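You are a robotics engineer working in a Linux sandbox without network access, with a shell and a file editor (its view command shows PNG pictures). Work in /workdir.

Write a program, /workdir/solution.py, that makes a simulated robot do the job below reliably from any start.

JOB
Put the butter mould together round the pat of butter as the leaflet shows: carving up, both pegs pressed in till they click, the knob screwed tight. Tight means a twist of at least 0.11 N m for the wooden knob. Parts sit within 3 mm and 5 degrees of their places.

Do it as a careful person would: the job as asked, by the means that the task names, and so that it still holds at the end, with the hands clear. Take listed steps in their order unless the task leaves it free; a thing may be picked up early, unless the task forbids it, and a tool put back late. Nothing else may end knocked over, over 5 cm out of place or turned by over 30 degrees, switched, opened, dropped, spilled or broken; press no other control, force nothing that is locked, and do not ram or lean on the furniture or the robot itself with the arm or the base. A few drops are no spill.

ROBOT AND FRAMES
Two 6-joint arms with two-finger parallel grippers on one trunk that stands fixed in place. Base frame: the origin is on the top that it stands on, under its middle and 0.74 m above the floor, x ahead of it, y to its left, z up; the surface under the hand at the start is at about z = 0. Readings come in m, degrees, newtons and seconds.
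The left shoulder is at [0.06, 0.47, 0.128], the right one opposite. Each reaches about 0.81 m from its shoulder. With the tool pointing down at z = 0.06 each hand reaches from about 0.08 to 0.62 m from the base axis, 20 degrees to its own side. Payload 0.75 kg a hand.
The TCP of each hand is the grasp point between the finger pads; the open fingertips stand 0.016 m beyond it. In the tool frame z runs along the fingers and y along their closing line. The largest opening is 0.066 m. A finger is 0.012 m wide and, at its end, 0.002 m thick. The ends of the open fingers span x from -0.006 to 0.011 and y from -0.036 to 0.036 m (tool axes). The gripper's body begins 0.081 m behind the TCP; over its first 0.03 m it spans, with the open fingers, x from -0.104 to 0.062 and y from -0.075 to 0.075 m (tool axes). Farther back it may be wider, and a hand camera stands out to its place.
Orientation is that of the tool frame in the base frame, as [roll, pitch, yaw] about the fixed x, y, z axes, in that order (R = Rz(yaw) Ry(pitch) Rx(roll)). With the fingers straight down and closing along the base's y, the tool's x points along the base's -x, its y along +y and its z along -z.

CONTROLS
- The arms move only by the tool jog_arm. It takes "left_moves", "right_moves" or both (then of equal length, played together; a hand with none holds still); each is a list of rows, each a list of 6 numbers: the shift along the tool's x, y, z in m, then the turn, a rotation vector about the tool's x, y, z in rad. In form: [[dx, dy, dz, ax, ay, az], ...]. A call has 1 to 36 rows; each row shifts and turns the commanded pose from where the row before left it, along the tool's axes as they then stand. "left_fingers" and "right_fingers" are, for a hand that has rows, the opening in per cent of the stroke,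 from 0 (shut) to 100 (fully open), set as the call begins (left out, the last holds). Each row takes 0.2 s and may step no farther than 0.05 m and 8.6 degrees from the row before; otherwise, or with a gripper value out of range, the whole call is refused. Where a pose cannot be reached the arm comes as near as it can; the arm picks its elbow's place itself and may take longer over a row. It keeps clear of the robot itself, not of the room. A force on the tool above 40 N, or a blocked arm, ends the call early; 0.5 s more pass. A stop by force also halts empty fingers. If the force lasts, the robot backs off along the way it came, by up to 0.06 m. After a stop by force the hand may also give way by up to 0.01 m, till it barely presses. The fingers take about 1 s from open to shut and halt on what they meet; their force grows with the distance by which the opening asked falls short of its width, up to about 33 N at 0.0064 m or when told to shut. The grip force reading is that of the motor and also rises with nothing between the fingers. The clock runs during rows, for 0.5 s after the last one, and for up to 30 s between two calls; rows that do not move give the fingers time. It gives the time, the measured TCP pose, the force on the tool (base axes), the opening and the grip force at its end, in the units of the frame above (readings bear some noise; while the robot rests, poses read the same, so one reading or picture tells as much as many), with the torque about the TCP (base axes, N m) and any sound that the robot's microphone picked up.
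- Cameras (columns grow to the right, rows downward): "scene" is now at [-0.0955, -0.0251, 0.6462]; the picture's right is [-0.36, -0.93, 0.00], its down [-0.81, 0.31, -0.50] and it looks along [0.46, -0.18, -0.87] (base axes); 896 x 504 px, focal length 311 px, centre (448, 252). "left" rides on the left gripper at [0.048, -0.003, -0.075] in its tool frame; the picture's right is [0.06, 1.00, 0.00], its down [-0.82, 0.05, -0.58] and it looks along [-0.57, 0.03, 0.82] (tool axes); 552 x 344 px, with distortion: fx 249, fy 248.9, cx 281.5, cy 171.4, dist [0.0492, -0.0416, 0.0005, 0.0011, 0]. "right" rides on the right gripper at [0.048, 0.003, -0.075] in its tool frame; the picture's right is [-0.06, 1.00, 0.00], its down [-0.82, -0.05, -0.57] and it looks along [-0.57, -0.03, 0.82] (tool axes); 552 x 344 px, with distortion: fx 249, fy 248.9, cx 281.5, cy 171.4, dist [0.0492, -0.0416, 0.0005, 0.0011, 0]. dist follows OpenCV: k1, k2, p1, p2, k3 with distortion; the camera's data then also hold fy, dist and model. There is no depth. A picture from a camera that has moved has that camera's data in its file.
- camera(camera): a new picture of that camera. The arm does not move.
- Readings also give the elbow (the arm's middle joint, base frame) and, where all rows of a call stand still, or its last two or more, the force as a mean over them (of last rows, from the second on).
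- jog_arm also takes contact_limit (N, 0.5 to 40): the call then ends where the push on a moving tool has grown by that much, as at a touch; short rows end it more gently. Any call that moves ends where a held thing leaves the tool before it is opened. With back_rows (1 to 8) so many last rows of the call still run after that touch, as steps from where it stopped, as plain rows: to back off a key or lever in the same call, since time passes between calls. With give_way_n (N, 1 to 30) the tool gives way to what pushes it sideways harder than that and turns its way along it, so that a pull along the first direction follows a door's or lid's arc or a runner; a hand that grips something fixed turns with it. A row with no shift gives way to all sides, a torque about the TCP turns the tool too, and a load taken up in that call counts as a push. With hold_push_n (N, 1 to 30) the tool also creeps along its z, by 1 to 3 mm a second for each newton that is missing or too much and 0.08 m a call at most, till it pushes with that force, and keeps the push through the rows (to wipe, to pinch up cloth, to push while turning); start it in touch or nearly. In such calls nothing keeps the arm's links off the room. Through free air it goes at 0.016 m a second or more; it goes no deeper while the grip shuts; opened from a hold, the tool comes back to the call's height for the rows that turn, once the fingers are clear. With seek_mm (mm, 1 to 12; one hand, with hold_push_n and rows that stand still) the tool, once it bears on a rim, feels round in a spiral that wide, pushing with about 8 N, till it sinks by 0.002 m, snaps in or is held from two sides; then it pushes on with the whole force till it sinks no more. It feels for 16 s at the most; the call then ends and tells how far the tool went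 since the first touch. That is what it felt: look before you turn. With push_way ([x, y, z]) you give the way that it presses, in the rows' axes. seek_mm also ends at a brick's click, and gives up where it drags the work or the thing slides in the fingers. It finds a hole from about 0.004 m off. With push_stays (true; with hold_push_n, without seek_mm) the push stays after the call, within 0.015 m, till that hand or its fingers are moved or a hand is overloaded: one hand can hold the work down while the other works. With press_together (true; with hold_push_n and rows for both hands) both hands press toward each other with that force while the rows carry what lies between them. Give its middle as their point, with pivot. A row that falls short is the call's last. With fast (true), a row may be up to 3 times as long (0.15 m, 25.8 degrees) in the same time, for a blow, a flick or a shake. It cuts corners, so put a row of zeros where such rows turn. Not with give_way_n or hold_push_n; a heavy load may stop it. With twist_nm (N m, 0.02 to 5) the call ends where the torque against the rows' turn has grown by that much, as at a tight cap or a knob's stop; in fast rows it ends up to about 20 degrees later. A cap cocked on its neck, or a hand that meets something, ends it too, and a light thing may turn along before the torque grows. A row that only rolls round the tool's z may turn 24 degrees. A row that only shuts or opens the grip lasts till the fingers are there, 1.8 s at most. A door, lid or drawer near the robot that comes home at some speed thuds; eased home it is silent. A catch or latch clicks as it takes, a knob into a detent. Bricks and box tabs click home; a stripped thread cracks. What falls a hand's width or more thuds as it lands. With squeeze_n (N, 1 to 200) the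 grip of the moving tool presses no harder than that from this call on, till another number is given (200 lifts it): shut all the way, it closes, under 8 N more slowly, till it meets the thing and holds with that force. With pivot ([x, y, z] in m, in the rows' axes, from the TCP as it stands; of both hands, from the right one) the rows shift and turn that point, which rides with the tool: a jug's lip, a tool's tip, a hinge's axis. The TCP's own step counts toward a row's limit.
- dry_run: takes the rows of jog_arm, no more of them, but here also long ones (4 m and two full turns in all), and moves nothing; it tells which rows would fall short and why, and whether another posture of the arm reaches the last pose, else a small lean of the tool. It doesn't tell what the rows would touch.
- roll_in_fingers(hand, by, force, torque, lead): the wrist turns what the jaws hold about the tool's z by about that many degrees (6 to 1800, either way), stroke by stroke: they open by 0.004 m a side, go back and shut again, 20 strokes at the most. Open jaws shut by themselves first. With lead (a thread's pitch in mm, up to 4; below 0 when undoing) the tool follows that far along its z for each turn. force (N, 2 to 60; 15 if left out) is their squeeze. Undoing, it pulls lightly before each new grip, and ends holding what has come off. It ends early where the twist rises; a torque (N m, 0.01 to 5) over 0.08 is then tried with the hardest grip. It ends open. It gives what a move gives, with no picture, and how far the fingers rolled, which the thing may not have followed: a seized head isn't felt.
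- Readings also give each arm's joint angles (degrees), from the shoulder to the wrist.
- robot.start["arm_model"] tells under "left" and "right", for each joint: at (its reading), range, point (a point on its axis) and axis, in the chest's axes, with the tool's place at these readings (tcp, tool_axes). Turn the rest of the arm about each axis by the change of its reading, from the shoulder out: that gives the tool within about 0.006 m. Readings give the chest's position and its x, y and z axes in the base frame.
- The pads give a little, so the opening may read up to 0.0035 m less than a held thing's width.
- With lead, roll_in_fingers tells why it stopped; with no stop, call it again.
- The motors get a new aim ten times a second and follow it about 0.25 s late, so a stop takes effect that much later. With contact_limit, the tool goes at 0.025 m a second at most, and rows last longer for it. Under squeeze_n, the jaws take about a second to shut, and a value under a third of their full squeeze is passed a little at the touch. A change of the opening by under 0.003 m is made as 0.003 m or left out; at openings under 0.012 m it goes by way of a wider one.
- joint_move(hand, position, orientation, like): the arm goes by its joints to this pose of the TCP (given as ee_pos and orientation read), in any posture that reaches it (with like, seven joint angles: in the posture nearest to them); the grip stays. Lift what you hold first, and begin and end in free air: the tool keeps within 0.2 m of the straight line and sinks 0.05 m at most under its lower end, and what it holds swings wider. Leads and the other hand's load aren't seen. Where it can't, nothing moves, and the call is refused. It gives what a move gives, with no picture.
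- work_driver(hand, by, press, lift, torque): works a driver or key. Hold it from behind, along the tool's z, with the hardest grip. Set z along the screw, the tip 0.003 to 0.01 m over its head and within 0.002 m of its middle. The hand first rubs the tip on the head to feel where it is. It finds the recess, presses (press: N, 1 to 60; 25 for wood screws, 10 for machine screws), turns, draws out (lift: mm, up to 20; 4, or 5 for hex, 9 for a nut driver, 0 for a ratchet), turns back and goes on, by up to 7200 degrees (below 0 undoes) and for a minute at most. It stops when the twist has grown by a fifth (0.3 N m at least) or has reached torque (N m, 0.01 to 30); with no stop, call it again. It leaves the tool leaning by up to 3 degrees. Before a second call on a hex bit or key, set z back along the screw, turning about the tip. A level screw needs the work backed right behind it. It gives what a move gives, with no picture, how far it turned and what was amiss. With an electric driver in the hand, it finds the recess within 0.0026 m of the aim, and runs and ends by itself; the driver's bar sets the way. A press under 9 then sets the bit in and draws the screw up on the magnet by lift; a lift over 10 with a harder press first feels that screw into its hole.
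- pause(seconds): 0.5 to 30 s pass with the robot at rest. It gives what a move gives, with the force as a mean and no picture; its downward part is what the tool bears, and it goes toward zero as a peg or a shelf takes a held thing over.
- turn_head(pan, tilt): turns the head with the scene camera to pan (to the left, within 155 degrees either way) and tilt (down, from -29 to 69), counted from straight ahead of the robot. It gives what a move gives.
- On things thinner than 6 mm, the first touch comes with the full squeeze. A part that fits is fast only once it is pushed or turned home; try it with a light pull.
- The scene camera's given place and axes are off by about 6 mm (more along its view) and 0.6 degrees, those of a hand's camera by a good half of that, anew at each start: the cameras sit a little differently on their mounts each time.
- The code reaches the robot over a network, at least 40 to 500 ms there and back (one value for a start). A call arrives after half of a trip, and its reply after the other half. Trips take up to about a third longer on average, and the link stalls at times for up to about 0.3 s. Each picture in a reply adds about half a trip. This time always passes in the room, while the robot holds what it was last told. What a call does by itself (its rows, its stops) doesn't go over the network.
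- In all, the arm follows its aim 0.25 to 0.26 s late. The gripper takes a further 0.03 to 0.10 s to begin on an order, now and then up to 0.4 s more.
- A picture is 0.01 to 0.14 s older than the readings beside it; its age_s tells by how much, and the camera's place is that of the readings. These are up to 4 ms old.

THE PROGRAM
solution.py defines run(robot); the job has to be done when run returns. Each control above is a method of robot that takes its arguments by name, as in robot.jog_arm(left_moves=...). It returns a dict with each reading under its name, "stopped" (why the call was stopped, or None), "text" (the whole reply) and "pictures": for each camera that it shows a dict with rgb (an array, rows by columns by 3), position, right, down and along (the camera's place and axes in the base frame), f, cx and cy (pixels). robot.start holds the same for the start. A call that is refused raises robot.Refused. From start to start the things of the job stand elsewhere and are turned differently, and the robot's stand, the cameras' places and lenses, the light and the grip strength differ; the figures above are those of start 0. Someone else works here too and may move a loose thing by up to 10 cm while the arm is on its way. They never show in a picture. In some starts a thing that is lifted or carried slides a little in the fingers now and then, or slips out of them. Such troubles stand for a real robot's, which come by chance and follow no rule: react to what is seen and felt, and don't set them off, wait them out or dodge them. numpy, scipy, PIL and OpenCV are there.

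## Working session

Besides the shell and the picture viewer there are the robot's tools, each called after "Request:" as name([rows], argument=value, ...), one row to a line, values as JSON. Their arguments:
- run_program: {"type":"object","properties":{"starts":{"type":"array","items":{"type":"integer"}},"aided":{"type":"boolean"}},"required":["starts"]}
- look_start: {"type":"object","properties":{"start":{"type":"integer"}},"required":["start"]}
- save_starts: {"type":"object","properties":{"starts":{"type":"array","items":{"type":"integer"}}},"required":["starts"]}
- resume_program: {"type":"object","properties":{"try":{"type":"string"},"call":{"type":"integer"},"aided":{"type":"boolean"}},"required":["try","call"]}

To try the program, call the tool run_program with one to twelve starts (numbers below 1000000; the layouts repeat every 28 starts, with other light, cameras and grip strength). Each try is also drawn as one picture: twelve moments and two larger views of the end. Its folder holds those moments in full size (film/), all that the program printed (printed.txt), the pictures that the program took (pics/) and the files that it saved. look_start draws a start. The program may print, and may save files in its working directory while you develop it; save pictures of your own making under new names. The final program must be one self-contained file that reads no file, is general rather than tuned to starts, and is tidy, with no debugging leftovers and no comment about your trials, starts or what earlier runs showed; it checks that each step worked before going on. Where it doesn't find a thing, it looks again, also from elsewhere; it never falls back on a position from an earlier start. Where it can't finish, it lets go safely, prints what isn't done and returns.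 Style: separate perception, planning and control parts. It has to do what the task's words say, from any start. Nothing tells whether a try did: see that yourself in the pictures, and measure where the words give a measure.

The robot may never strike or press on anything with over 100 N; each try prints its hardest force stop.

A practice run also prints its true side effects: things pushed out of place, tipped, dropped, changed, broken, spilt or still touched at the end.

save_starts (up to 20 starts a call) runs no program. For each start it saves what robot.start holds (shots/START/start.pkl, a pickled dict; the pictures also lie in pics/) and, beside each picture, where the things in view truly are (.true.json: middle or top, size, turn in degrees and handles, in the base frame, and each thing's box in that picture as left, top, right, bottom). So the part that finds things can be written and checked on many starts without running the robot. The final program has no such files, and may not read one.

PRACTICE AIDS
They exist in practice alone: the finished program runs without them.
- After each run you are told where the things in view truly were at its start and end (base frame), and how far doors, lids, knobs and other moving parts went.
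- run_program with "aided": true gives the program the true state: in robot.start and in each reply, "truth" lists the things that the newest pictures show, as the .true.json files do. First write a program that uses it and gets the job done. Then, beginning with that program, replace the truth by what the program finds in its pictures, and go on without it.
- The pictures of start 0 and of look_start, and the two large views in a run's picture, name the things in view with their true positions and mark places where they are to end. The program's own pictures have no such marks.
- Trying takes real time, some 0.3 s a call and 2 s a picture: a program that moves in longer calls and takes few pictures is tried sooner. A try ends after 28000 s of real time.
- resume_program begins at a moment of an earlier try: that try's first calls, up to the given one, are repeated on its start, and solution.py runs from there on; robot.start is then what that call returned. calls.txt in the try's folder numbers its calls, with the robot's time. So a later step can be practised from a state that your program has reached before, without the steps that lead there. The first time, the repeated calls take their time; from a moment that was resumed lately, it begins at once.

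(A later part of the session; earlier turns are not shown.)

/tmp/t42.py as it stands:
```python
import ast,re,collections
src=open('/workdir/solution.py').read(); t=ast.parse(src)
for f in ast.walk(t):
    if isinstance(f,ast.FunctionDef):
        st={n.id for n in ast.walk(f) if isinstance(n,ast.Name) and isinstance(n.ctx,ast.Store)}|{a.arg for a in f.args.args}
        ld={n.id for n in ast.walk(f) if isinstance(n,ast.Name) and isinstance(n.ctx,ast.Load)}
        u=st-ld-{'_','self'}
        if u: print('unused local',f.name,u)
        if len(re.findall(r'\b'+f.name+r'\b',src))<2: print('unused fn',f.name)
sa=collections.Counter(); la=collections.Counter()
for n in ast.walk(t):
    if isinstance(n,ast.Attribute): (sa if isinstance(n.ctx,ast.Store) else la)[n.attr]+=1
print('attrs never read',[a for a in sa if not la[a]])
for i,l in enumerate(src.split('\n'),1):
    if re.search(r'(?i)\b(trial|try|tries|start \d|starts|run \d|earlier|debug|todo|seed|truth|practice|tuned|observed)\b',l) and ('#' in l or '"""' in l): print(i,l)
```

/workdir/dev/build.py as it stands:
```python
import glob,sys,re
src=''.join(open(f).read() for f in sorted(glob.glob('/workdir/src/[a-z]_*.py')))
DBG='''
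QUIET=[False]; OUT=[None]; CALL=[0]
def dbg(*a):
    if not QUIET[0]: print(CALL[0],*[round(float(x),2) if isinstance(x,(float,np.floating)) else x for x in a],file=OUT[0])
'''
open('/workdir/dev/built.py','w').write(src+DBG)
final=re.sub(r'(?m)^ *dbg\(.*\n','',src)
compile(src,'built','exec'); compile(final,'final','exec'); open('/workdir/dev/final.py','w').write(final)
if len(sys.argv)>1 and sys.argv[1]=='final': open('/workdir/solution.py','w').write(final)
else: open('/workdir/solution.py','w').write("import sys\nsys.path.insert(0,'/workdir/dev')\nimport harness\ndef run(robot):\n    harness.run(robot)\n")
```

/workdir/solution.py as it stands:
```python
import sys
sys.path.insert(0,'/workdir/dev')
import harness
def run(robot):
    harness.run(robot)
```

```bash
cd /workdir; for s in 218 219 220 221 228; do echo == $s; grep -E "MISHAP|EVENT|SEATED|DROPPED|CROSS" runs/070_start$s/dbg.txt | cut -c1-170; done; grep -c splayed runs/070_*/dbg.txt
```

```text
== 218
85 SEATED block [ 0.38  0.02 -0.09  0.08 -0.06  0.02] [0.39 0.05 0.19]
120 SEATED butter [-1.11  0.63  0.03  0.15 -0.12  0.05] [1.14 0.68 0.2 ]
163 SEATED side [-0.72  0.9  -0.12  0.37  0.12  0.12] [0.73 1.09 0.35]
230 SEATED side [ 0.38 -0.74 -0.23  0.08  0.04  0.01] [0.38 0.76 0.29]
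249 EVENT jog_arm stopped in row 13 (right hand): the held thing left the tool; the commanded pose is now the measured one None
250 MISHAP the right arm was stopped: stopped in row 13 (right hand): the held thing left the tool; the commanded pose is now the measured one
320 SEATED side [-0.66  0.26 -0.15 -0.18 -0.42 -0.23] [0.69 0.63 0.83]
328 SEATED side [ 0.14 -0.22 -0.5   0.07 -0.27  0.16] [0.16 0.47 0.93]
336 CROSSWISE -0.33
370 SEATED end [-0.46  0.77  0.38 -1.53  0.61 -0.01] [0.46 0.78 1.35]
413 SEATED end [-0.2   1.65  4.66  0.22  0.01  0.17] [0.3  1.66 4.8 ]
417 SEATED end [-1.68  2.12  4.03  0.57  0.61  0.34] [1.88 2.15 4.42]
417 MISHAP the end does not sit in its place
465 SEATED end [ 0.33  0.82  0.61  0.52 -0.02  0.03] [0.34 0.83 0.93]
520 SEATED yoke [-0.06  0.39  0.21 -0.17 -0.14 -0.16] [0.2  0.41 0.38]
591 SEATED yoke [-0.02  0.7   0.53  0.19  0.06 -0.05] [0.06 0.7  0.72]
639 EVENT jog_arm None snap
642 SEATED peg [-0.18 -0.02  0.81 -0.06  0.06 -0.16] [0.2  0.05 0.82]
692 EVENT jog_arm None snap
695 SEATED peg [-0.79  0.29  0.77 -0.13 -0.12 -0.15] [0.81 0.32 0.8 ]
746 SEATED plate [-3.37  1.11  2.84  1.12  0.04 -0.07] [3.4  1.17 3.44]
874 EVENT jog_arm stopped in row 4 (right hand): the torque grew by the amount asked; the commanded pose is now the measured one None
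885 SEATED knob [ 0.51  0.52 -1.26 -0.03  0.36  0.88] [0.78 0.79 1.37]
== 219
83 SEATED block [-0.42 -0.29  0.08 -0.08  0.19 -0.11] [0.48 0.38 0.29]
120 SEATED butter [ 0.46 -1.32  0.1   0.33  0.16  0.23] [0.56 1.51 0.38]
152 MISHAP something is in the way of the right arm
166 SEATED butter [ 0.02 -0.25 -0.44 -0.25 -0.11  0.11] [0.07 0.34 0.65]
190 SEATED side [-0.06  0.38 -0.24 -0.03 -0.09 -0.22] [0.09 0.73 0.39]
235 SEATED side [-0.44 -0.36  0.02  0.08 -0.03  0.11] [0.45 0.53 0.07]
280 SEATED end [ 0.02 -0.18 -0.51 -0.18  1.82 -0.3 ] [0.2  0.2  0.75]
322 SEATED end [-0.01 -0.09 -0.91 -0.11  1.62 -0.43] [0.27 0.12 1.1 ]
374 SEATED yoke [ 0.35  0.44 -0.07 -0.06 -0.01  0.06] [0.41 0.45 0.12]
432 SEATED yoke [-0.27 -0.16 -0.01  0.02  0.71 -0.11] [0.37 0.18 0.13]
497 EVENT jog_arm None snap
500 SEATED peg [-0.35  1.73  0.56 -0.15  0.16  0.27] [0.4  1.78 0.59]
551 EVENT jog_arm None snap
554 SEATED peg [ 0.41  0.7   0.64 -0.09  0.12 -0.18] [0.44 0.73 0.66]
619 SEATED plate [ 0.42 -0.36  2.2   0.03  0.16  0.21] [0.53 0.54 2.35]
746 EVENT jog_arm stopped in row 4 (right hand): the torque grew by the amount asked; the commanded pose is now the measured one None
757 SEATED knob [ 0.38  0.34 -1.76 -0.16 -0.37  0.63] [0.57 0.53 1.86]
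== 220
84 SEATED block [ 0.57 -0.39 -0.09 -0.18  0.03  0.01] [0.58 0.4  0.21]
132 SEATED butter [ 3.71 -0.46  0.01 -0.07 -0.03  0.29] [3.85 0.7  0.07]
136 SEATED butter [ 3.57 -0.53 -0.07 -0.04 -0.09  0.32] [3.72 0.8  0.17]
136 MISHAP the butter does not sit in its place
176 SEATED butter [-0.74 -0.08 -0.22  0.12 -0.06  0.03] [0.75 0.11 0.33]
220 SEATED side [ 0.25 -0.1  -0.24  0.15  0.01  0.  ] [0.25 0.1  0.27]
281 SEATED side [ 0.69  0.15 -0.72  0.16  0.2   0.01] [0.69 0.16 1.06]
334 SEATED end [-0.1   0.17 -0.37  0.36  1.45 -0.07] [0.15 0.18 0.68]
382 SEATED end [-0.18 -0.1   0.23 -0.36 -0.97 -0.99] [0.78 0.18 0.52]
434 SEATED yoke [ 0.32  0.29  0.12  0.11 -0.03  0.04] [0.36 0.3  0.22]
507 SEATED yoke [ 0.62  0.22 -0.06  0.14 -0.46 -0.01] [0.63 0.22 0.25]
557 EVENT jog_arm None snap
560 SEATED peg [1.19 0.45 0.76 0.28 0.43 0.  ] [1.19 0.46 0.85]
604 EVENT jog_arm None snap
607 SEATED peg [ 0.73  1.37  0.81 -1.01 -0.06 -0.09] [0.75 1.39 0.99]
653 SEATED plate [-0.97  0.52  4.04  0.02 -0.94 -0.05] [1.   0.57 4.85]
755 EVENT jog_arm stopped in row 3 (left hand): the torque grew by the amount asked; the commanded pose is now the measured one None
767 SEATED knob [ 0.02 -0.22 -2.1   0.14 -0.33  1.04] [0.34 0.55 2.2 ]
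== 221
90 SEATED block [-0.28 -0.3  -0.04  0.03  0.08  0.11] [0.34 0.4  0.13]
127 SEATED butter [ 2.32  0.66  0.3  -0.42  0.03  0.2 ] [2.42 0.83 0.52]
131 SEATED butter [2.58 0.32 0.09 0.22 0.01 0.19] [2.66 0.48 0.21]
131 MISHAP the butter does not sit in its place
170 SEATED butter [ 0.53  0.46  0.15  0.41 -0.11  0.03] [0.54 0.49 0.43]
212 SEATED side [ 0.34  0.38 -0.22 -0.08 -0.06  0.18] [0.36 0.66 0.32]
253 SEATED side [ 0.14 -0.91 -0.22  0.13 -0.06 -0.19] [0.16 1.2  0.33]
309 SEATED end [ 0.39 -0.86 -0.29  0.22  1.47  0.41] [0.64 0.89 0.53]
350 SEATED end [-0.06 -0.29  0.19 -0.2   1.05 -0.36] [0.28 0.31 0.39]
402 SEATED yoke [-0.03  0.39  0.24  0.05  1.06  0.19] [0.21 0.42 0.44]
458 SEATED yoke [-0.08  0.17 -0.33  0.3  -0.62 -0.12] [0.19 0.18 0.7 ]
505 EVENT jog_arm None snap
508 SEATED peg [-1.34  0.76  0.76 -0.27 -0.48  0.08] [1.36 0.77 0.86]
555 EVENT jog_arm None snap
558 SEATED peg [ 1.01  0.44  0.55 -0.34  0.48  0.09] [1.02 0.45 0.66]
600 SEATED plate [-1.15  0.39  2.69 -0.39 -0.16 -0.04] [1.17 0.42 3.02]
705 EVENT jog_arm stopped in row 3 (right hand): the torque grew by the amount asked; the commanded pose is now the measured one None
716 SEATED knob [-0.6   0.21 -1.51  0.01 -0.06  0.19] [0.65 0.26 1.52]
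== 228
96 SEATED block [-0.54  0.14 -0.06  0.05  0.02 -0.01] [0.55 0.15 0.1 ]
115 EVENT jog_arm stopped in row 9 (left hand): the held thing left the tool; the commanded pose is now the measured one None
116 MISHAP the left arm was stopped: stopped in row 9 (left hand): the held thing left the tool; the commanded pose is now the measured one
162 SEATED block [ 0.28 -0.36 -1.09 -0.02  0.04 -0.07] [0.32 0.43 1.13]
181 SEATED butter [ 1.56 -1.53  0.05 -0.07  0.04 -0.02] [1.57 1.55 0.11]
225 SEATED side [ 0.05  0.37 -0.25 -0.06 -0.07  0.08] [0.06 0.49 0.37]
268 SEATED side [-0.23 -0.76 -0.1  -0.2   0.11 -0.23] [0.26 1.11 0.3 ]
314 SEATED end [ 0.3  -0.51 -0.72  0.23  0.28  0.18] [0.4  0.52 0.88]
372 SEATED end [ 0.07 -0.57 -1.52 -0.63  0.38 -0.27] [0.23 0.59 1.92]
426 SEATED yoke [ 0.29 -0.22 -0.1  -0.06  0.95 -0.39] [0.65 0.28 0.29]
482 SEATED yoke [ 0.03  0.04 -0.01  0.15  0.39 -0.18] [0.19 0.07 0.2 ]
535 EVENT jog_arm None snap
538 SEATED peg [-0.71 -0.36  0.69  0.51 -0.13 -0.16] [0.74 0.39 0.79]
588 EVENT jog_arm None snap
591 SEATED peg [-1.24  1.41  0.66 -0.84 -0.45  0.13] [1.26 1.44 0.81]
684 SEATED plate [-0.57 -0.53  4.11 -0.2  -1.12  0.03] [0.59 0.55 5.17]
819 EVENT jog_arm stopped in row 6 (right hand): the torque grew by the amount asked; the commanded pose is now the measured one None
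830 SEATED knob [-0.42  0.46 -1.21 -0.77 -0.49  0.43] [0.56 0.6  1.49]
runs/070_start218/dbg.txt:0
runs/070_start219/dbg.txt:0
runs/070_start220/dbg.txt:0
runs/070_start221/dbg.txt:0
runs/070_start222/dbg.txt:0
runs/070_start223/dbg.txt:0
runs/070_start224/dbg.txt:0
runs/070_start225/dbg.txt:0
runs/070_start226/dbg.txt:0
runs/070_start227/dbg.txt:0
runs/070_start228/dbg.txt:0
runs/070_start229/dbg.txt:0
```

```bash
cd /workdir; awk '$1>=120 && $1<=170' runs/070_start219/dbg.txt | cut -c1-200 | head -70; sed -n '140,156p' runs/070_start219/calls.txt | cut -c1-220; grep -n "in the way" -B14 -A4 src/g_arm.py
```

```text
120 fits 0.79/259 0.98/120 0.83/351 0.94/145
120 fuse [0.99 1.   1.   0.99] [-0.56  0.75 -1.32  0.38 -0.09  0.24]
120 base [ 0.14 -0.46 -0.02 -0.57 -0.1   0.  ]
120 SEATED butter [ 0.46 -1.32  0.1   0.33  0.16  0.23] [0.56 1.51 0.38]
120 DONE butter
120 [ck s2 call 120 t=224 real 296 robot 134 cpu 47]
122 anchored [ 0.34 -0.4   0.27 -0.03  0.04 -0.07]
124 anchored [-0.77 -0.33 -1.38  0.08  0.28  0.05]
126 confirm base 1.13 [-1.3   0.59 -0.11  0.43 -0.45  0.1 ]
126 confirm plate 1.39 [-0.15  0.08  0.01  0.06 -0.06  0.11]
126 confirm yoke 1.02 [ 0.18 -0.45 -0.18  0.   -0.19 -0.02]
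126 confirm yoke 0.99 [-0.07 -0.12 -0.05 -0.28 -0.22 -0.04]
126 confirm knob 1.02 [-0.73 -0.48 -0.01 -0.01 -0.05 -0.01]
126 ROUTE side 1.01 right -1.00 False
128 anchored [-1.23  0.7  -0.17  0.01  0.1   0.19]
129 spot side 0.89 206 [-0.75  0.65 -0.24 -0.1   0.02  0.14]
131 anchored [ 0.67  1.27 -1.48  0.01  0.   -0.23]
132 spot side 0.92 170 [ 0.3  -1.07 -1.62 -0.67 -0.02  0.01]
133 settle [ 0.16  0.21 -0.24  0.08 -0.07 -0.08]
134 spot side 0.91 154 [-0.1  -0.43 -0.76 -0.22 -0.18  0.04]
135 settle [ 0.05  0.36  0.63 -0.05 -0.04 -0.1 ]
136 shut 11.0 miss [ 0.35 -0.06 -0.63 -0.04  0.05  0.1 ]
138 held 0.92 132 [ 0.89 -0.17 -2.82  0.15  1.06  0.17]
140 anchored [ 0.59 -0.08 -1.29 -0.09  0.08 -0.11]
140 watch 34 1.36
142 anchored [ 1.09 -0.78  1.03  0.18 -0.15 -0.16]
144 fits 0.99/19 0.81/130 0.66/323 0.91/246
144 fuse [0.99 0.96 1.   0.99] [ 0.13 -1.08  2.   -0.22 -0.21  0.21]
144 base [-0.81  0.26 -1.01  0.26 -0.1  -0.02]
144 grip [ 0.07  0.05  5.78  0.13 -0.29 -0.12]
144 stands [  0.84 -15.9   20.24  17.41  -3.19   0.97]
147 fits 0.97/18 0.79/130 0.68/314 0.88/323
147 fuse [0.98 0.96 0.99 0.94] [-0.4  -0.9   2.53 -0.08 -0.27  0.27]
147 base [ 0.49 -0.06 -0.55 -0.1   0.   -0.01]
147 grip [-0.33 -0.04  0.31  0.04 -0.05  0.06]
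147 stands [ -0.13 -17.78  16.18  18.52  -3.1    1.18]
148 settle [-0.84 -0.28 -3.64 -0.48  0.21 -0.03]
149 settle [-2.02  0.2  -2.81 -0.27  0.27  0.48]
150 settle [-2.65  0.61 -2.11 -0.28  0.18  0.59]
151 settle [-3.37  0.12 -6.86 -0.63  0.72  0.36]
152 settle [-3.5  -0.16 -6.88 -0.82  0.75  0.15]
152 MISHAP something is in the way of the right arm
156 ROUTE side 0.36 right -1.00 False
158 anchored [ 0.21  0.72 -1.    0.06 -0.06 -0.04]
160 anchored [-0.29 -0.19 -1.55 -0.    0.34 -0.16]
162 confirm base 1.13 [-0.19  0.79 -0.05  0.34 -0.41  0.12]
162 confirm plate 1.39 [-0.37 -0.06 -0.01  0.15 -0.13  0.2 ]
162 confirm yoke 1.02 [ 0.26 -0.35 -0.18 -0.01 -0.15 -0.03]
162 confirm yoke 1.0 [-0.02 -0.15 -0.06 -0.25 -0.22  0.11]
162 confirm knob 1.03 [-0.8  -0.59 -0.   -0.02 -0.02 -0.01]
164 anchored [-1.43  0.73  0.93  0.24  0.01  0.04]
166 fits 0.73/397 0.99/190 0.95/46 0.00/0
166 fuse [1. 1. 1.] [-0.76 -1.62 -1.86  0.04 -0.06  0.21]
166 base [-0.08  1.25  0.88  0.21  0.07  0.06]
166 SEATED butter [ 0.02 -0.25 -0.44 -0.25 -0.11  0.11] [0.07 0.34 0.65]
168 anchored [-0.56  0.08 -0.63 -0.08  0.27 -0.22]
168 watch 33 1.37
170 anchored [ 1.21  0.94  1.02  0.16 -0.11  0.1 ]
140 268.9 s joint_move
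141 276.0 s jog_arm
142 276.7 s joint_move
143 276.8 s camera
144 276.8 s camera
145 279.4 s jog_arm
146 279.5 s camera
147 279.6 s camera
148 281.4 s jog_arm
149 282.5 s jog_arm
150 283.7 s jog_arm
151 285.0 s jog_arm
152 286.4 s jog_arm
153 288.4 s pause
154 290.9 s jog_arm
155 293.0 s pause
156 297.6 s jog_arm
155-
156-    def reach(self, goal, step=5 * MM, **options):
157-        """Goes straight to a goal close by."""
158-        self.trace(line(self.tool, goal, step), **options)
159-
160-    def settle(self, goal, within=spread([0.8, 0.8, 1.2], 0.3), tries=4):
161-        """Goes to the goal, and again till the tool rests there."""
162-        for count in range(tries):
163-            self.reach(goal)
164-            miss = difference(goal, self.tool)
165-            dbg("settle", miss / spread(1, 1))
166-            if np.all(np.abs(miss) < within):
167-                return
168-            if np.linalg.norm(miss[:3]) > (7 if count else 12) * MM:
169:                raise Trouble(f"something is in the way of the {self.name} arm")
170-            self.trim += 0.4 * (self.kinematics.solve(goal) - self.kinematics.solve(self.tool))
171-
172-    def press(self, tool, forces):
173-        """Pushes straight down at this pose, with one of the forces for each row."""
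```

View /workdir/runs/070_start219/film.png

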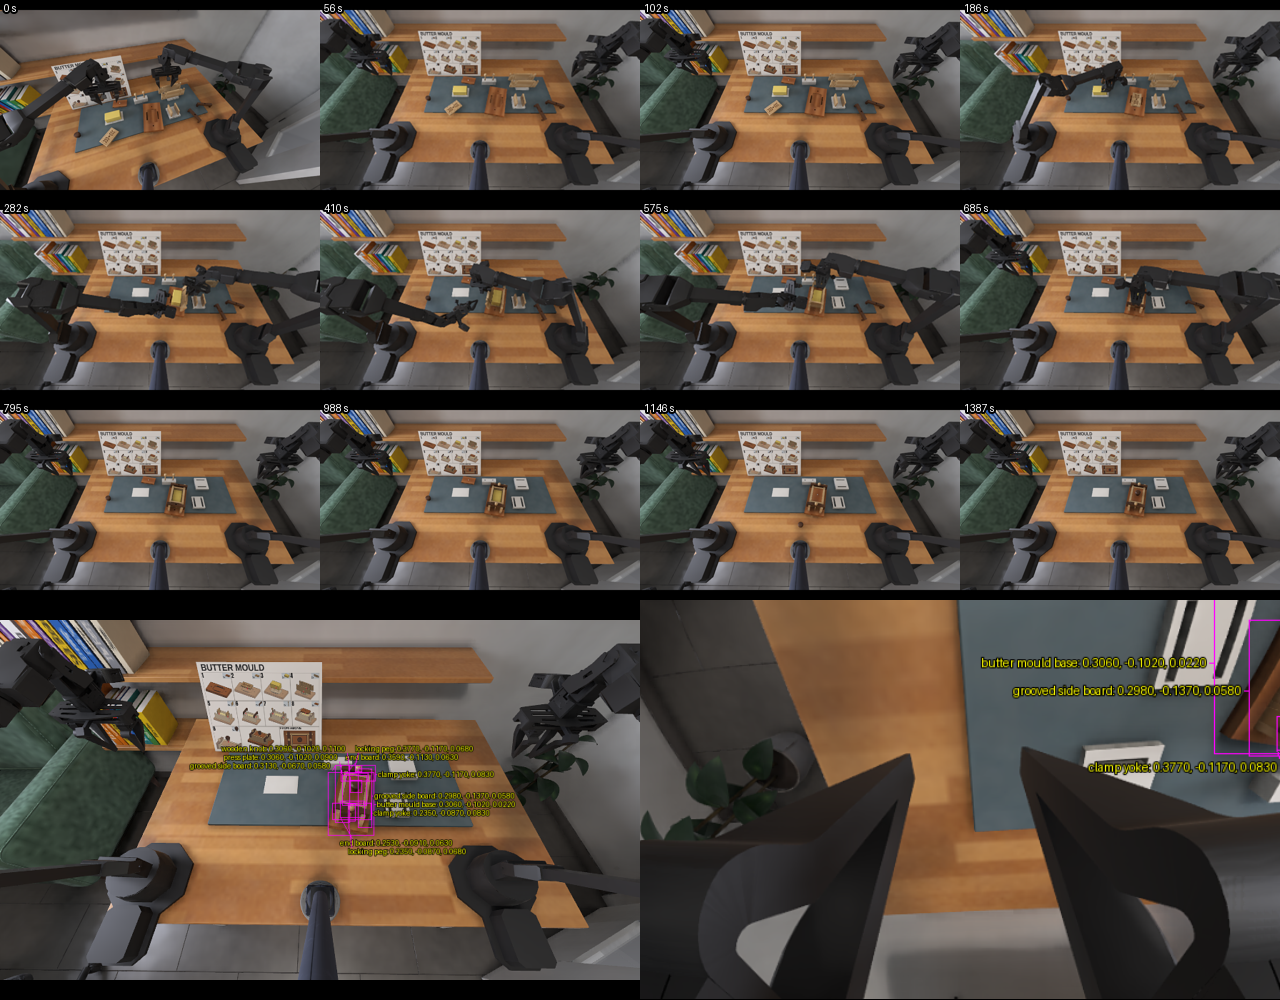

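```bash
cd /workdir; python dev/build.py final; python dev/lint.py; python /tmp/t42.py; cp solution.py /tmp/final_071.py; wc -l solution.py; grep -nE "dbg|open\(|pickle|harness|truth|import " solution.py | head -20; diff /tmp/final_068.py solution.py; python -c "import ast;ast.parse(open('solution.py').read())"
```

```text
undefined set()
unused set()
long [] 2781
unused fn __lt__
attrs never read []
1254         """The likeliest spot for a lost part, of those where it has not yet been sought, and some poses to try."""
2482         """Starts the held knob on its stud, and pulls lightly to see the plate come along."""
2745         """Does something; takes it up afresh after a mishap, and starts over at every third of the same sort."""
2780 solution.py
6:import contextlib
7:import copy
8:import functools
9:import itertools
11:import cv2
12:import numpy as np
13:from scipy.ndimage import gaussian_filter, map_coordinates
14:from scipy.optimize import least_squares, linprog
15:from scipy.spatial import cKDTree
16:from scipy.spatial.transform import Rotation
1482a1483,1485
> # How far the mould seems to move where an end board misses a groove and forces the sides apart.
> SPLAYED = 4.5 * MM
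> 
2404c2407,2410
<                 start, standing = poses[-1], self.sight(arm, place)
---
>                 base, start, standing = self.world.base.pose, poses[-1], self.sight(arm, place)
>                 if arm.part.kind == "end" and apart(base, self.world.base.pose)[0] > SPLAYED:
>                     self.world.move_base(base)
>                     break
```

Request:
run_program(starts=[230,231,232,233,234,235,236,237,239,240,241,242], aided=false)

```text
start 230: the program ran to its end; ended at 1340 s after 675 calls; force stops 0; side effects: none; picture: runs/071_start230/film.png
truly, at the start (base frame, m): butter mould base middle [0.265, -0.01, 0.022], turned -90.0 degrees; carved print block middle [0.188, 0.206, 0.018], turned 42.0 degrees; butter pat middle [0.342, 0.169, 0.034], turned -108.0 degrees; grooved side board middle [0.373, -0.245, 0.052], turned -90.0 degrees; grooved side board middle [0.437, -0.245, 0.052], turned -90.0 degrees; end board middle [0.245, -0.171, 0.043], turned -90.0 degrees; end board middle [0.245, -0.219, 0.043], turned -90.0 degrees; clamp yoke middle [0.156, -0.316, 0.017], turned -12.0 degrees; clamp yoke middle [0.25, -0.345, 0.029], turned -90.0 degrees; press plate middle [0.43, 0.19, 0.022], turned -90.0 degrees; locking peg middle [0.415, 0.018, 0.06], turned -90.0 degrees; locking peg middle [0.415, -0.038, 0.06], turned -90.0 degrees; wooden knob middle [0.298, 0.264, 0.028], turned 38.0 degrees; work board middle [0.33, -0.01, 0.024], turned -90.0 degrees; butter mould leaflet middle [0.595, 0.26, 0.133], turned -90.0 degrees
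truly, at the end (base frame, m): butter mould base middle [0.265, -0.011, 0.022], turned -90.0 degrees; grooved side board middle [0.229, -0.011, 0.058], turned -91.0 degrees; grooved side board middle [0.301, -0.011, 0.058], turned 89.0 degrees; end board middle [0.265, 0.043, 0.063], turned -90.0 degrees; end board middle [0.264, -0.066, 0.063], turned -90.0 degrees; clamp yoke middle [0.264, -0.084, 0.083], turned -91.0 degrees; clamp yoke middle [0.266, 0.062, 0.083], turned 89.0 degrees; press plate middle [0.265, -0.011, 0.09], turned -92.0 degrees; locking peg middle [0.265, 0.062, 0.068], turned -80.0 degrees; locking peg middle [0.264, -0.084, 0.068], turned -79.0 degrees; wooden knob middle [0.265, -0.011, 0.11], turned -177.0 degrees; butter mould leaflet middle [0.595, 0.26, 0.133], turned -90.0 degrees
The mould is together and its knob is tight.

start 231: the program ran to its end; ended at 1452 s after 712 calls; force stops 0; side effects: none; picture: runs/071_start231/film.png
truly, at the start (base frame, m): butter mould base middle [0.315, 0.04, 0.022], turned -90.0 degrees; carved print block middle [0.241, 0.383, 0.018], turned 127.0 degrees; butter pat middle [0.38, 0.24, 0.034], turned -90.0 degrees; grooved side board middle [0.423, -0.195, 0.052], turned -90.0 degrees; grooved side board middle [0.487, -0.195, 0.052], turned -90.0 degrees; end board middle [0.295, -0.121, 0.043], turned -90.0 degrees; end board middle [0.295, -0.169, 0.043], turned -90.0 degrees; clamp yoke middle [0.194, -0.23, 0.017], turned 15.0 degrees; clamp yoke middle [0.217, -0.325, 0.023], turned 107.0 degrees; press plate middle [0.479, 0.147, 0.022], turned -135.0 degrees; locking peg middle [0.465, 0.068, 0.06], turned -90.0 degrees; locking peg middle [0.465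, 0.012, 0.06], turned -90.0 degrees; wooden knob middle [0.331, 0.44, 0.028], turned -79.0 degrees; work board middle [0.38, 0.04, 0.024], turned -90.0 degrees; butter mould leaflet middle [0.645, 0.31, 0.133], turned -90.0 degrees
truly, at the end (base frame, m): butter mould base middle [0.314, 0.042, 0.022], turned -90.0 degrees; carved print block middle [0.313, 0.042, 0.034], turned 90.0 degrees; grooved side board middle [0.278, 0.043, 0.058], turned -91.0 degrees; grooved side board middle [0.35, 0.042, 0.058], turned 89.0 degrees; end board middle [0.314, 0.097, 0.063], turned 89.0 degrees; end board middle [0.314, -0.012, 0.063], turned -91.0 degrees; clamp yoke middle [0.315, 0.115, 0.083], turned 89.0 degrees; clamp yoke middle [0.313, -0.03, 0.083], turned 89.0 degrees; press plate middle [0.314, 0.043, 0.09], turned 88.0 degrees; locking peg middle [0.314, 0.115, 0.068], turned -81.0 degrees; locking peg middle [0.313, -0.03, 0.068], turned -101.0 degrees; wooden knob middle [0.314, 0.043, 0.11], turned 178.0 degrees; butter mould leaflet middle [0.645, 0.31, 0.133], turned -90.0 degrees
The mould is together and its knob is tight.

start 232: the program ran to its end; ended at 1343 s after 740 calls; force stops 0; side effects: none; picture: runs/071_start232/film.png
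truly, at the start (base frame, m): butter mould base middle [0.315, -0.06, 0.022], turned -90.0 degrees; carved print block middle [0.249, 0.189, 0.018], turned -148.0 degrees; butter pat middle [0.38, 0.14, 0.034], turned -90.0 degrees; grooved side board middle [0.423, -0.295, 0.052], turned -90.0 degrees; grooved side board middle [0.487, -0.295, 0.052], turned -90.0 degrees; end board middle [0.295, -0.221, 0.043], turned -90.0 degrees; end board middle [0.295, -0.269, 0.043], turned -90.0 degrees; clamp yoke middle [0.209, -0.334, 0.023], turned 81.0 degrees; clamp yoke middle [0.228, -0.415, 0.023], turned 101.0 degrees; press plate middle [0.48, 0.14, 0.022], turned -90.0 degrees; locking peg middle [0.465, -0.032, 0.06], turned -90.0 degrees; locking peg middle [0.465, -0.088, 0.06], turned -90.0 degrees; wooden knob middle [0.307, 0.349, 0.028], turned 174.0 degrees; work board middle [0.38, -0.06, 0.024], turned -90.0 degrees; butter mould leaflet middle [0.645, 0.21, 0.133], turned -90.0 degrees
truly, at the end (base frame, m): butter mould base middle [0.314, -0.057, 0.022], turned -90.0 degrees; grooved side board middle [0.277, -0.057, 0.058], turned -90.0 degrees; grooved side board middle [0.35, -0.057, 0.058], turned 90.0 degrees; end board middle [0.313, -0.003, 0.063], turned -90.0 degrees; end board middle [0.313, -0.111, 0.063], turned -90.0 degrees; clamp yoke middle [0.314, 0.016, 0.083], turned -90.0 degrees; clamp yoke middle [0.313, -0.13, 0.083], turned 90.0 degrees; press plate middle [0.313, -0.057, 0.09], turned 88.0 degrees; locking peg middle [0.313, 0.016, 0.068], turned -78.0 degrees; locking peg middle [0.314, -0.13, 0.068], turned -98.0 degrees; wooden knob middle [0.313, -0.057, 0.11], turned 12.0 degrees
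The mould is together and its knob is tight.

start 233: the program ran to its end; ended at 1522 s after 759 calls; force stops 0; side effects: none; picture: runs/071_start233/film.png
truly, at the start (base frame, m): butter mould base middle [0.313, -0.079, 0.022], turned -11.0 degrees; carved print block middle [0.195, 0.176, 0.014], turned -55.0 degrees; butter pat middle [0.372, 0.075, 0.034], turned -78.0 degrees; grooved side board middle [0.423, -0.295, 0.052], turned -90.0 degrees; grooved side board middle [0.487, -0.295, 0.052], turned -90.0 degrees; end board middle [0.295, -0.221, 0.043], turned -90.0 degrees; end board middle [0.295, -0.269, 0.043], turned -90.0 degrees; clamp yoke middle [0.297, -0.386, 0.029], turned 70.0 degrees; clamp yoke middle [0.186, -0.27, 0.017], turned -159.0 degrees; press plate middle [0.479, 0.074, 0.022], turned -28.0 degrees; locking peg middle [0.465, -0.032, 0.06], turned -90.0 degrees; locking peg middle [0.465, -0.088, 0.06], turned -90.0 degrees; wooden knob middle [0.357, 0.355, 0.028], turned 21.0 degrees; work board middle [0.38, -0.06, 0.024], turned -90.0 degrees; butter mould leaflet middle [0.65, 0.201, 0.133], turned -91.0 degrees
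truly, at the end (base frame, m): butter mould base middle [0.313, -0.078, 0.022], turned -11.0 degrees; grooved side board middle [0.321, -0.043, 0.058], turned 168.0 degrees; grooved side board middle [0.306, -0.114, 0.058], turned -12.0 degrees; end board middle [0.367, -0.089, 0.063], turned -12.0 degrees; end board middle [0.26, -0.067, 0.063], turned -11.0 degrees; clamp yoke middle [0.242, -0.063, 0.083], turned 168.0 degrees; clamp yoke middle [0.385, -0.093, 0.083], turned 168.0 degrees; press plate middle [0.313, -0.079, 0.09], turned 167.0 degrees; locking peg middle [0.385, -0.093, 0.068], turned -59.0 degrees; locking peg middle [0.242, -0.064, 0.068], turned -58.0 degrees; wooden knob middle [0.313, -0.079, 0.11], turned -153.0 degrees
Mishap: the butter does not sit in its place.
The mould is together and its knob is tight.

start 234: the program ran to its end; ended at 1866 s after 824 calls; force stops 0; side effects: none; picture: runs/071_start234/film.png
truly, at the start (base frame, m): butter mould base middle [0.313, -0.041, 0.022], turned -19.0 degrees; carved print block middle [0.288, 0.377, 0.018], turned -53.0 degrees; butter pat middle [0.375, 0.184, 0.034], turned -91.0 degrees; grooved side board middle [0.414, -0.251, 0.052], turned -91.0 degrees; grooved side board middle [0.478, -0.252, 0.052], turned -91.0 degrees; end board middle [0.287, -0.176, 0.043], turned -91.0 degrees; end board middle [0.286, -0.224, 0.043], turned -91.0 degrees; clamp yoke middle [0.267, -0.42, 0.023], turned 54.0 degrees; clamp yoke middle [0.219, -0.202, 0.029], turned -2.0 degrees; press plate middle [0.475, 0.183, 0.022], turned -91.0 degrees; locking peg middle [0.459, 0.012, 0.06], turned -91.0 degrees; locking peg middle [0.458, -0.044, 0.06],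 turned -91.0 degrees; wooden knob middle [0.358, 0.283, 0.028], turned 72.0 degrees; work board middle [0.373, -0.016, 0.024], turned -91.0 degrees; butter mould leaflet middle [0.645, 0.26, 0.133], turned -90.0 degrees
truly, at the end (base frame, m): butter mould base middle [0.312, -0.042, 0.022], turned -19.0 degrees; grooved side board middle [0.301, -0.076, 0.058], turned -19.0 degrees; grooved side board middle [0.324, -0.008, 0.058], turned 161.0 degrees; end board middle [0.364, -0.06, 0.063], turned -19.0 degrees; end board middle [0.261, -0.025, 0.063], turned -19.0 degrees; clamp yoke middle [0.244, -0.018, 0.083], turned 161.0 degrees; clamp yoke middle [0.381, -0.066, 0.083], turned -19.0 degrees; press plate middle [0.313, -0.043, 0.09], turned 160.0 degrees; locking peg middle [0.381, -0.066, 0.068], turned -88.0 degrees; locking peg middle [0.243, -0.019, 0.068], turned -88.0 degrees; wooden knob middle [0.313, -0.043, 0.11], turned -69.0 degrees; butter mould leaflet middle [0.645, 0.26, 0.133], turned -90.0 degrees
Mishap: the knob is not where it was.
Mishap: the knob is not where it was.
The mould is together and its knob is tight.

start 235: the program ran to its end; ended at 1597 s after 845 calls; force stops 0; side effects: none; picture: runs/071_start235/film.png
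truly, at the start (base frame, m): butter mould base middle [0.255, -0.072, 0.022], turned -89.0 degrees; carved print block middle [0.15, 0.222, 0.015], turned 74.0 degrees; butter pat middle [0.318, 0.128, 0.034], turned -89.0 degrees; grooved side board middle [0.366, -0.306, 0.052], turned -89.0 degrees; grooved side board middle [0.43, -0.306, 0.052], turned -89.0 degrees; end board middle [0.237, -0.234, 0.043], turned -89.0 degrees; end board middle [0.238, -0.282, 0.043], turned -89.0 degrees; clamp yoke middle [0.211, -0.391, 0.029], turned 71.0 degrees; clamp yoke middle [0.134, -0.302, 0.008], turned -159.0 degrees; press plate middle [0.419, 0.107, 0.022], turned 117.0 degrees; locking peg middle [0.405, -0.043, 0.06], turned -89.0 degrees; locking peg middle [0.406, -0.099, 0.06], turned -89.0 degrees; wooden knob middle [0.335, 0.28, 0.028], turned 160.0 degrees; work board middle [0.32, -0.072, 0.024], turned -89.0 degrees; butter mould leaflet middle [0.595, 0.21, 0.133], turned -90.0 degrees
truly, at the end (base frame, m): butter mould base middle [0.255, -0.073, 0.022], turned -89.0 degrees; grooved side board middle [0.218, -0.073, 0.058], turned -90.0 degrees; grooved side board middle [0.29, -0.072, 0.058], turned 90.0 degrees; end board middle [0.255, -0.018, 0.063], turned -90.0 degrees; end board middle [0.255, -0.126, 0.063], turned -89.0 degrees; clamp yoke middle [0.254, -0.145, 0.083], turned 90.0 degrees; clamp yoke middle [0.254, 0.0, 0.083], turned 90.0 degrees; press plate middle [0.254, -0.072, 0.09], turned -91.0 degrees; locking peg middle [0.253, 0.0, 0.068], turned -78.0 degrees; locking peg middle [0.255, -0.145, 0.068], turned -119.0 degrees; wooden knob middle [0.254, -0.072, 0.11], turned 3.0 degrees; butter mould leaflet middle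 [0.595, 0.21, 0.133], turned -90.0 degrees
Mishap: the left arm was stopped: stopped in row 6 (left hand): the held thing left the tool; the commanded pose is now the measured one.
Mishap: the left arm was stopped: stopped in row 1 (left hand): the held thing left the tool; the commanded pose is now the measured one.
The mould is together and its knob is tight.

start 236: the program ran to its end; ended at 1600 s after 711 calls; force stops 0; side effects: none; picture: runs/071_start236/film.png
truly, at the start (base frame, m): butter mould base middle [0.257, 0.079, 0.022], turned -73.0 degrees; carved print block middle [0.224, 0.434, 0.018], turned -88.0 degrees; butter pat middle [0.33, 0.29, 0.034], turned -90.0 degrees; grooved side board middle [0.373, -0.145, 0.052], turned -90.0 degrees; grooved side board middle [0.437, -0.145, 0.052], turned -90.0 degrees; end board middle [0.245, -0.071, 0.043], turned -90.0 degrees; end board middle [0.245, -0.119, 0.043], turned -90.0 degrees; clamp yoke middle [0.144, -0.188, 0.023], turned 59.0 degrees; clamp yoke middle [0.164, -0.293, 0.023], turned -21.0 degrees; press plate middle [0.433, 0.214, 0.022], turned 73.0 degrees; locking peg middle [0.415, 0.118, 0.06], turned -90.0 degrees; locking peg middle [0.415, 0.062, 0.06], turned -90.0 degrees; wooden knob middle [0.409, 0.429, 0.028], turned 48.0 degrees; work board middle [0.33, 0.09, 0.024], turned -90.0 degrees; butter mould leaflet middle [0.599, 0.349, 0.133], turned -91.0 degrees
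truly, at the end (base frame, m): butter mould base middle [0.257, 0.08, 0.022], turned -73.0 degrees; grooved side board middle [0.222, 0.069, 0.058], turned -73.0 degrees; grooved side board middle [0.291, 0.091, 0.058], turned 107.0 degrees; end board middle [0.241, 0.132, 0.063], turned 107.0 degrees; end board middle [0.272, 0.028, 0.063], turned -73.0 degrees; clamp yoke middle [0.235, 0.15, 0.083], turned 107.0 degrees; clamp yoke middle [0.277, 0.01, 0.083], turned -73.0 degrees; press plate middle [0.256, 0.08, 0.09], turned 105.0 degrees; locking peg middle [0.235, 0.15, 0.068], turned -161.0 degrees; locking peg middle [0.278, 0.01, 0.068], turned -103.0 degrees; wooden knob middle [0.256, 0.08, 0.11], turned -49.0 degrees; butter mould leaflet middle [0.599, 0.349, 0.133], turned -91.0 degrees
The mould is together and its knob is tight.

start 237: the program ran to its end; ended at 1272 s after 691 calls; force stops 0; side effects: none; picture: runs/071_start237/film.png
truly, at the start (base frame, m): butter mould base middle [0.315, 0.003, 0.022], turned 1.0 degrees; carved print block middle [0.212, 0.2, 0.016], turned -166.0 degrees; butter pat middle [0.343, 0.12, 0.033], turned 5.0 degrees; grooved side board middle [0.423, -0.245, 0.052], turned -90.0 degrees; grooved side board middle [0.487, -0.245, 0.052], turned -90.0 degrees; end board middle [0.295, -0.171, 0.043], turned -90.0 degrees; end board middle [0.295, -0.219, 0.043], turned -90.0 degrees; clamp yoke middle [0.221, -0.369, 0.023], turned -12.0 degrees; clamp yoke middle [0.184, -0.177, 0.023], turned -111.0 degrees; press plate middle [0.48, 0.19, 0.022], turned -90.0 degrees; locking peg middle [0.465, 0.018, 0.06], turned -90.0 degrees; locking peg middle [0.465, -0.038,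 0.06], turned -90.0 degrees; wooden knob middle [0.307, 0.252, 0.028], turned -147.0 degrees; work board middle [0.38, -0.01, 0.024], turned -90.0 degrees; butter mould leaflet middle [0.645, 0.26, 0.133], turned -90.0 degrees
truly, at the end (base frame, m): butter mould base middle [0.314, 0.003, 0.022], turned 1.0 degrees; butter pat middle [0.315, 0.003, 0.06], turned 0.0 degrees; grooved side board middle [0.314, 0.039, 0.058], turned 180.0 degrees; grooved side board middle [0.314, -0.033, 0.058], turned 0.0 degrees; end board middle [0.368, 0.004, 0.063], turned 0.0 degrees; end board middle [0.26, 0.004, 0.063], turned 0.0 degrees; clamp yoke middle [0.387, 0.004, 0.083], turned -180.0 degrees; clamp yoke middle [0.242, 0.003, 0.083], turned -180.0 degrees; press plate middle [0.314, 0.004, 0.09], turned 179.0 degrees; locking peg middle [0.387, 0.004, 0.068], turned -89.0 degrees; locking peg middle [0.241, 0.003, 0.068], turned -69.0 degrees; wooden knob middle [0.314, 0.004, 0.11], turned 110.0 degrees; butter mould leaflet middle [0.645, 0.26, 0.133], turned -90.0 degrees
Mishap: the plate is not where it was.
The mould is together and its knob is tight.

start 239: the program ran to its end; ended at 1688 s after 779 calls; force stops 0; side effects: none; picture: runs/071_start239/film.png
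truly, at the start (base frame, m): butter mould base middle [0.31, -0.045, 0.022], turned -90.0 degrees; carved print block middle [0.233, 0.231, 0.018], turned -121.0 degrees; butter pat middle [0.377, 0.155, 0.034], turned -90.0 degrees; grooved side board middle [0.417, -0.28, 0.052], turned -90.0 degrees; grooved side board middle [0.481, -0.281, 0.052], turned -90.0 degrees; end board middle [0.29, -0.206, 0.043], turned -90.0 degrees; end board middle [0.289, -0.254, 0.043], turned -90.0 degrees; clamp yoke middle [0.195, -0.366, 0.023], turned -115.0 degrees; clamp yoke middle [0.169, -0.111, 0.008], turned -48.0 degrees; press plate middle [0.473, 0.119, 0.022], turned 127.0 degrees; locking peg middle [0.461, -0.018, 0.06], turned -90.0 degrees; locking peg middle [0.46, -0.074, 0.06], turned -90.0 degrees; wooden knob middle [0.337, 0.245, 0.028], turned -94.0 degrees; work board middle [0.375, -0.045, 0.024], turned -90.0 degrees; butter mould leaflet middle [0.645, 0.21, 0.133], turned -90.0 degrees
truly, at the end (base frame, m): butter mould base middle [0.31, -0.046, 0.022], turned -90.0 degrees; grooved side board middle [0.274, -0.046, 0.058], turned -91.0 degrees; grooved side board middle [0.346, -0.046, 0.058], turned 89.0 degrees; end board middle [0.311, 0.008, 0.063], turned -90.0 degrees; end board middle [0.309, -0.1, 0.063], turned -90.0 degrees; clamp yoke middle [0.309, -0.119, 0.083], turned -91.0 degrees; clamp yoke middle [0.311, 0.027, 0.083], turned 89.0 degrees; press plate middle [0.31, -0.046, 0.09], turned 88.0 degrees; locking peg middle [0.311, 0.027, 0.068], turned -79.0 degrees; locking peg middle [0.31, -0.119, 0.068], turned -118.0 degrees; wooden knob middle [0.31, -0.046, 0.11], turned 103.0 degrees
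Mishap: the butter does not sit in its place.
The mould is together and its knob is tight.

start 240: the program ran to its end; ended at 1385 s after 699 calls; force stops 0; side effects: none; picture: runs/071_start240/film.png
truly, at the start (base frame, m): butter mould base middle [0.31, -0.045, 0.022], turned -91.0 degrees; carved print block middle [0.238, 0.222, 0.018], turned 101.0 degrees; butter pat middle [0.385, 0.132, 0.034], turned -78.0 degrees; grooved side board middle [0.416, -0.281, 0.052], turned -91.0 degrees; grooved side board middle [0.48, -0.281, 0.052], turned -91.0 degrees; end board middle [0.289, -0.205, 0.043], turned -91.0 degrees; end board middle [0.288, -0.253, 0.043], turned -91.0 degrees; clamp yoke middle [0.202, -0.313, 0.023], turned 92.0 degrees; clamp yoke middle [0.194, -0.136, 0.023], turned 142.0 degrees; press plate middle [0.477, 0.154, 0.022], turned -91.0 degrees; locking peg middle [0.461, -0.018, 0.06], turned -91.0 degrees; locking peg middle [0.46, -0.074, 0.06], turned -91.0 degrees; wooden knob middle [0.443, 0.323, 0.028], turned -24.0 degrees; work board middle [0.375, -0.045, 0.024], turned -91.0 degrees; butter mould leaflet middle [0.645, 0.21, 0.133], turned -90.0 degrees
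truly, at the end (base frame, m): butter mould base middle [0.31, -0.045, 0.022], turned -91.0 degrees; grooved side board middle [0.274, -0.045, 0.058], turned -91.0 degrees; grooved side board middle [0.346, -0.046, 0.058], turned 89.0 degrees; end board middle [0.311, 0.009, 0.063], turned -91.0 degrees; end board middle [0.309, -0.1, 0.063], turned -91.0 degrees; clamp yoke middle [0.311, 0.027, 0.083], turned -91.0 degrees; clamp yoke middle [0.309, -0.119, 0.083], turned 89.0 degrees; press plate middle [0.31, -0.046, 0.09], turned 88.0 degrees; locking peg middle [0.311, 0.027, 0.068], turned -79.0 degrees; locking peg middle [0.309, -0.119, 0.068], turned -78.0 degrees; wooden knob middle [0.31, -0.046, 0.11], turned 162.0 degrees
The mould is together and its knob is tight.

start 241: the program ran to its end; ended at 1238 s after 700 calls; force stops 0; side effects: none; picture: runs/071_start241/film.png
truly, at the start (base frame, m): butter mould base middle [0.315, 0.083, 0.022], turned 18.0 degrees; carved print block middle [0.11, 0.188, 0.006], turned 23.0 degrees; butter pat middle [0.38, 0.24, 0.034], turned -90.0 degrees; grooved side board middle [0.423, -0.195, 0.052], turned -90.0 degrees; grooved side board middle [0.487, -0.195, 0.052], turned -90.0 degrees; end board middle [0.295, -0.121, 0.043], turned -90.0 degrees; end board middle [0.295, -0.169, 0.043], turned -90.0 degrees; clamp yoke middle [0.193, -0.228, 0.023], turned 124.0 degrees; clamp yoke middle [0.25, -0.344, 0.023], turned 171.0 degrees; press plate middle [0.48, 0.24, 0.022], turned -90.0 degrees; locking peg middle [0.465, 0.068, 0.06], turned -90.0 degrees; locking peg middle [0.465, 0.012, 0.06], turned -90.0 degrees; wooden knob middle [0.371, 0.35, 0.028],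 turned -117.0 degrees; work board middle [0.38, 0.04, 0.024], turned -90.0 degrees; butter mould leaflet middle [0.645, 0.31, 0.133], turned -90.0 degrees
truly, at the end (base frame, m): butter mould base middle [0.315, 0.084, 0.022], turned 18.0 degrees; butter pat middle [0.314, 0.083, 0.06], turned 18.0 degrees; grooved side board middle [0.326, 0.05, 0.058], turned 17.0 degrees; grooved side board middle [0.303, 0.118, 0.058], turned -163.0 degrees; end board middle [0.366, 0.1, 0.063], turned -162.0 degrees; end board middle [0.263, 0.068, 0.063], turned 18.0 degrees; clamp yoke middle [0.245, 0.062, 0.083], turned -163.0 degrees; clamp yoke middle [0.384, 0.106, 0.083], turned -163.0 degrees; press plate middle [0.314, 0.084, 0.09], turned 16.0 degrees; locking peg middle [0.245, 0.062, 0.068], turned -113.0 degrees; locking peg middle [0.384, 0.106, 0.068], turned -93.0 degrees; wooden knob middle [0.314, 0.084, 0.11], turned 132.0 degrees; butter mould leaflet middle [0.645, 0.31, 0.133], turned -90.0 degrees
The mould is together and its knob is tight.

start 242: the program ran to its end; ended at 1461 s after 754 calls; force stops 0; side effects: none; picture: runs/071_start242/film.png
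truly, at the start (base frame, m): butter mould base middle [0.265, -0.01, 0.022], turned -90.0 degrees; carved print block middle [0.152, 0.213, 0.014], turned -49.0 degrees; butter pat middle [0.279, 0.206, 0.034], turned -4.0 degrees; grooved side board middle [0.373, -0.245, 0.052], turned -90.0 degrees; grooved side board middle [0.437, -0.245, 0.052], turned -90.0 degrees; end board middle [0.245, -0.171, 0.043], turned -90.0 degrees; end board middle [0.245, -0.219, 0.043], turned -90.0 degrees; clamp yoke middle [0.142, -0.297, 0.008], turned -166.0 degrees; clamp yoke middle [0.243, -0.365, 0.029], turned 151.0 degrees; press plate middle [0.433, 0.149, 0.022], turned 179.0 degrees; locking peg middle [0.415, 0.018, 0.06], turned -90.0 degrees; locking peg middle [0.415, -0.038, 0.06], turned -90.0 degrees; wooden knob middle [0.279, 0.336, 0.028], turned -173.0 degrees; work board middle [0.33, -0.01, 0.024], turned -90.0 degrees; butter mould leaflet middle [0.595, 0.26, 0.133], turned -90.0 degrees
truly, at the end (base frame, m): butter mould base middle [0.265, -0.01, 0.022], turned -90.0 degrees; grooved side board middle [0.229, -0.009, 0.058], turned -91.0 degrees; grooved side board middle [0.301, -0.01, 0.058], turned 89.0 degrees; end board middle [0.265, 0.045, 0.063], turned -91.0 degrees; end board middle [0.265, -0.064, 0.063], turned -91.0 degrees; clamp yoke middle [0.266, 0.064, 0.083], turned 89.0 degrees; clamp yoke middle [0.264, -0.083, 0.083], turned 89.0 degrees; press plate middle [0.265, -0.009, 0.09], turned -92.0 degrees; locking peg middle [0.265, 0.064, 0.068], turned -101.0 degrees; locking peg middle [0.265, -0.083, 0.068], turned -97.0 degrees; wooden knob middle [0.265, -0.009, 0.11], turned 76.0 degrees; butter mould leaflet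 middle [0.595, 0.26, 0.133], turned -90.0 degrees
Mishap: the yoke cannot be passed on.
The mould is together and its knob is tight.
```

```bash
cd /workdir; ls runs/071_start235 | head -20; ls runs/071_start235/pics | wc -l; head -5 runs/071_start235/calls.txt; grep -vE "^[0-9]+ [0-9.]+ s [a-z_]+$" runs/071_start235/calls.txt | head; cmp solution.py runs/071_start235/solution.py && echo same; grep -nE "snap|click|TIGHT|twist_nm|squeeze" solution.py | cut -c1-190; cat dev/show.py | head -40
```

```text
calls.txt
film
film.png
pics
printed.txt
solution.py
478
1 0.8 s joint_move
2 5.0 s jog_arm
3 5.8 s joint_move
4 6.5 s joint_move
5 9.9 s jog_arm
same
2003:# The fingers' squeeze in newtons: on butter, on the knob, and their hardest.
2007:SNUG, TIGHT = 0.12, 0.15
2049:    def clicked(self):
2050:        return "snap" in self.heard or "click" in self.heard
2249:    def shut(self, arm, part, grasp, tool, squeeze=FULL_SQUEEZE):
2253:        arm.fingers(0, squeeze_n=BUTTER_SQUEEZE if part.kind == "butter" else squeeze)
2456:        """Pushes on the peg's head with the shut fingertips till it clicks."""
2461:            if arm.clicked():
2469:                if arm.clicked():
2472:        if not arm.clicked():
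2473:            raise Trouble("the peg does not click")
2500:            if arm.screw(self.stroke(arm, place, height, angle, angle + SWEEP // 2), twist_nm=SNUG) or arm.twist > SNUG:
2509:            if sorted(twists)[-2] < TIGHT:
2527:        squeeze, idle, snug = SCREWING_SQUEEZE, [0.04], False
2533:            self.mover.shut(arm, knob, grasp, tool, squeeze)
2539:            if twists[-2] >= TIGHT:
2545:            squeeze = FULL_SQUEEZE if snug else squeeze
2547:        knob.seat = knob.seat if squeeze == FULL_SQUEEZE or snug else None
# usage: show.py RUN call... : overlays of the world model as before that picture
import sys; sys.path.insert(0,'/workdir/dev')
exec(open('/workdir/dev/load.py').read()); import harness,built
ims=[]; sc=float(os.environ.get('SC',1.4))
for n,(p,a,job) in shots(sys.argv[1],list(map(int,sys.argv[2:]))).items():
    items=job.world.things()+[(b.part.shape,b.tool@b.grip) for b in job.arms if b.part]
    im=overlay(p,[(s,T) for s,T in items if hasattr(s,'outline')],sc,gamma=.8)
    if a: im[cv2.resize(cv2.morphologyEx(p.clear,cv2.MORPH_GRADIENT,np.ones((2,2))),im.shape[1::-1],interpolation=0)>0]=(255,0,255)
    cv2.putText(im,str(n),(5,20),0,.7,(255,0,0),2); ims.append(im)
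sheet(ims,cols=min(2,len(ims)))
```

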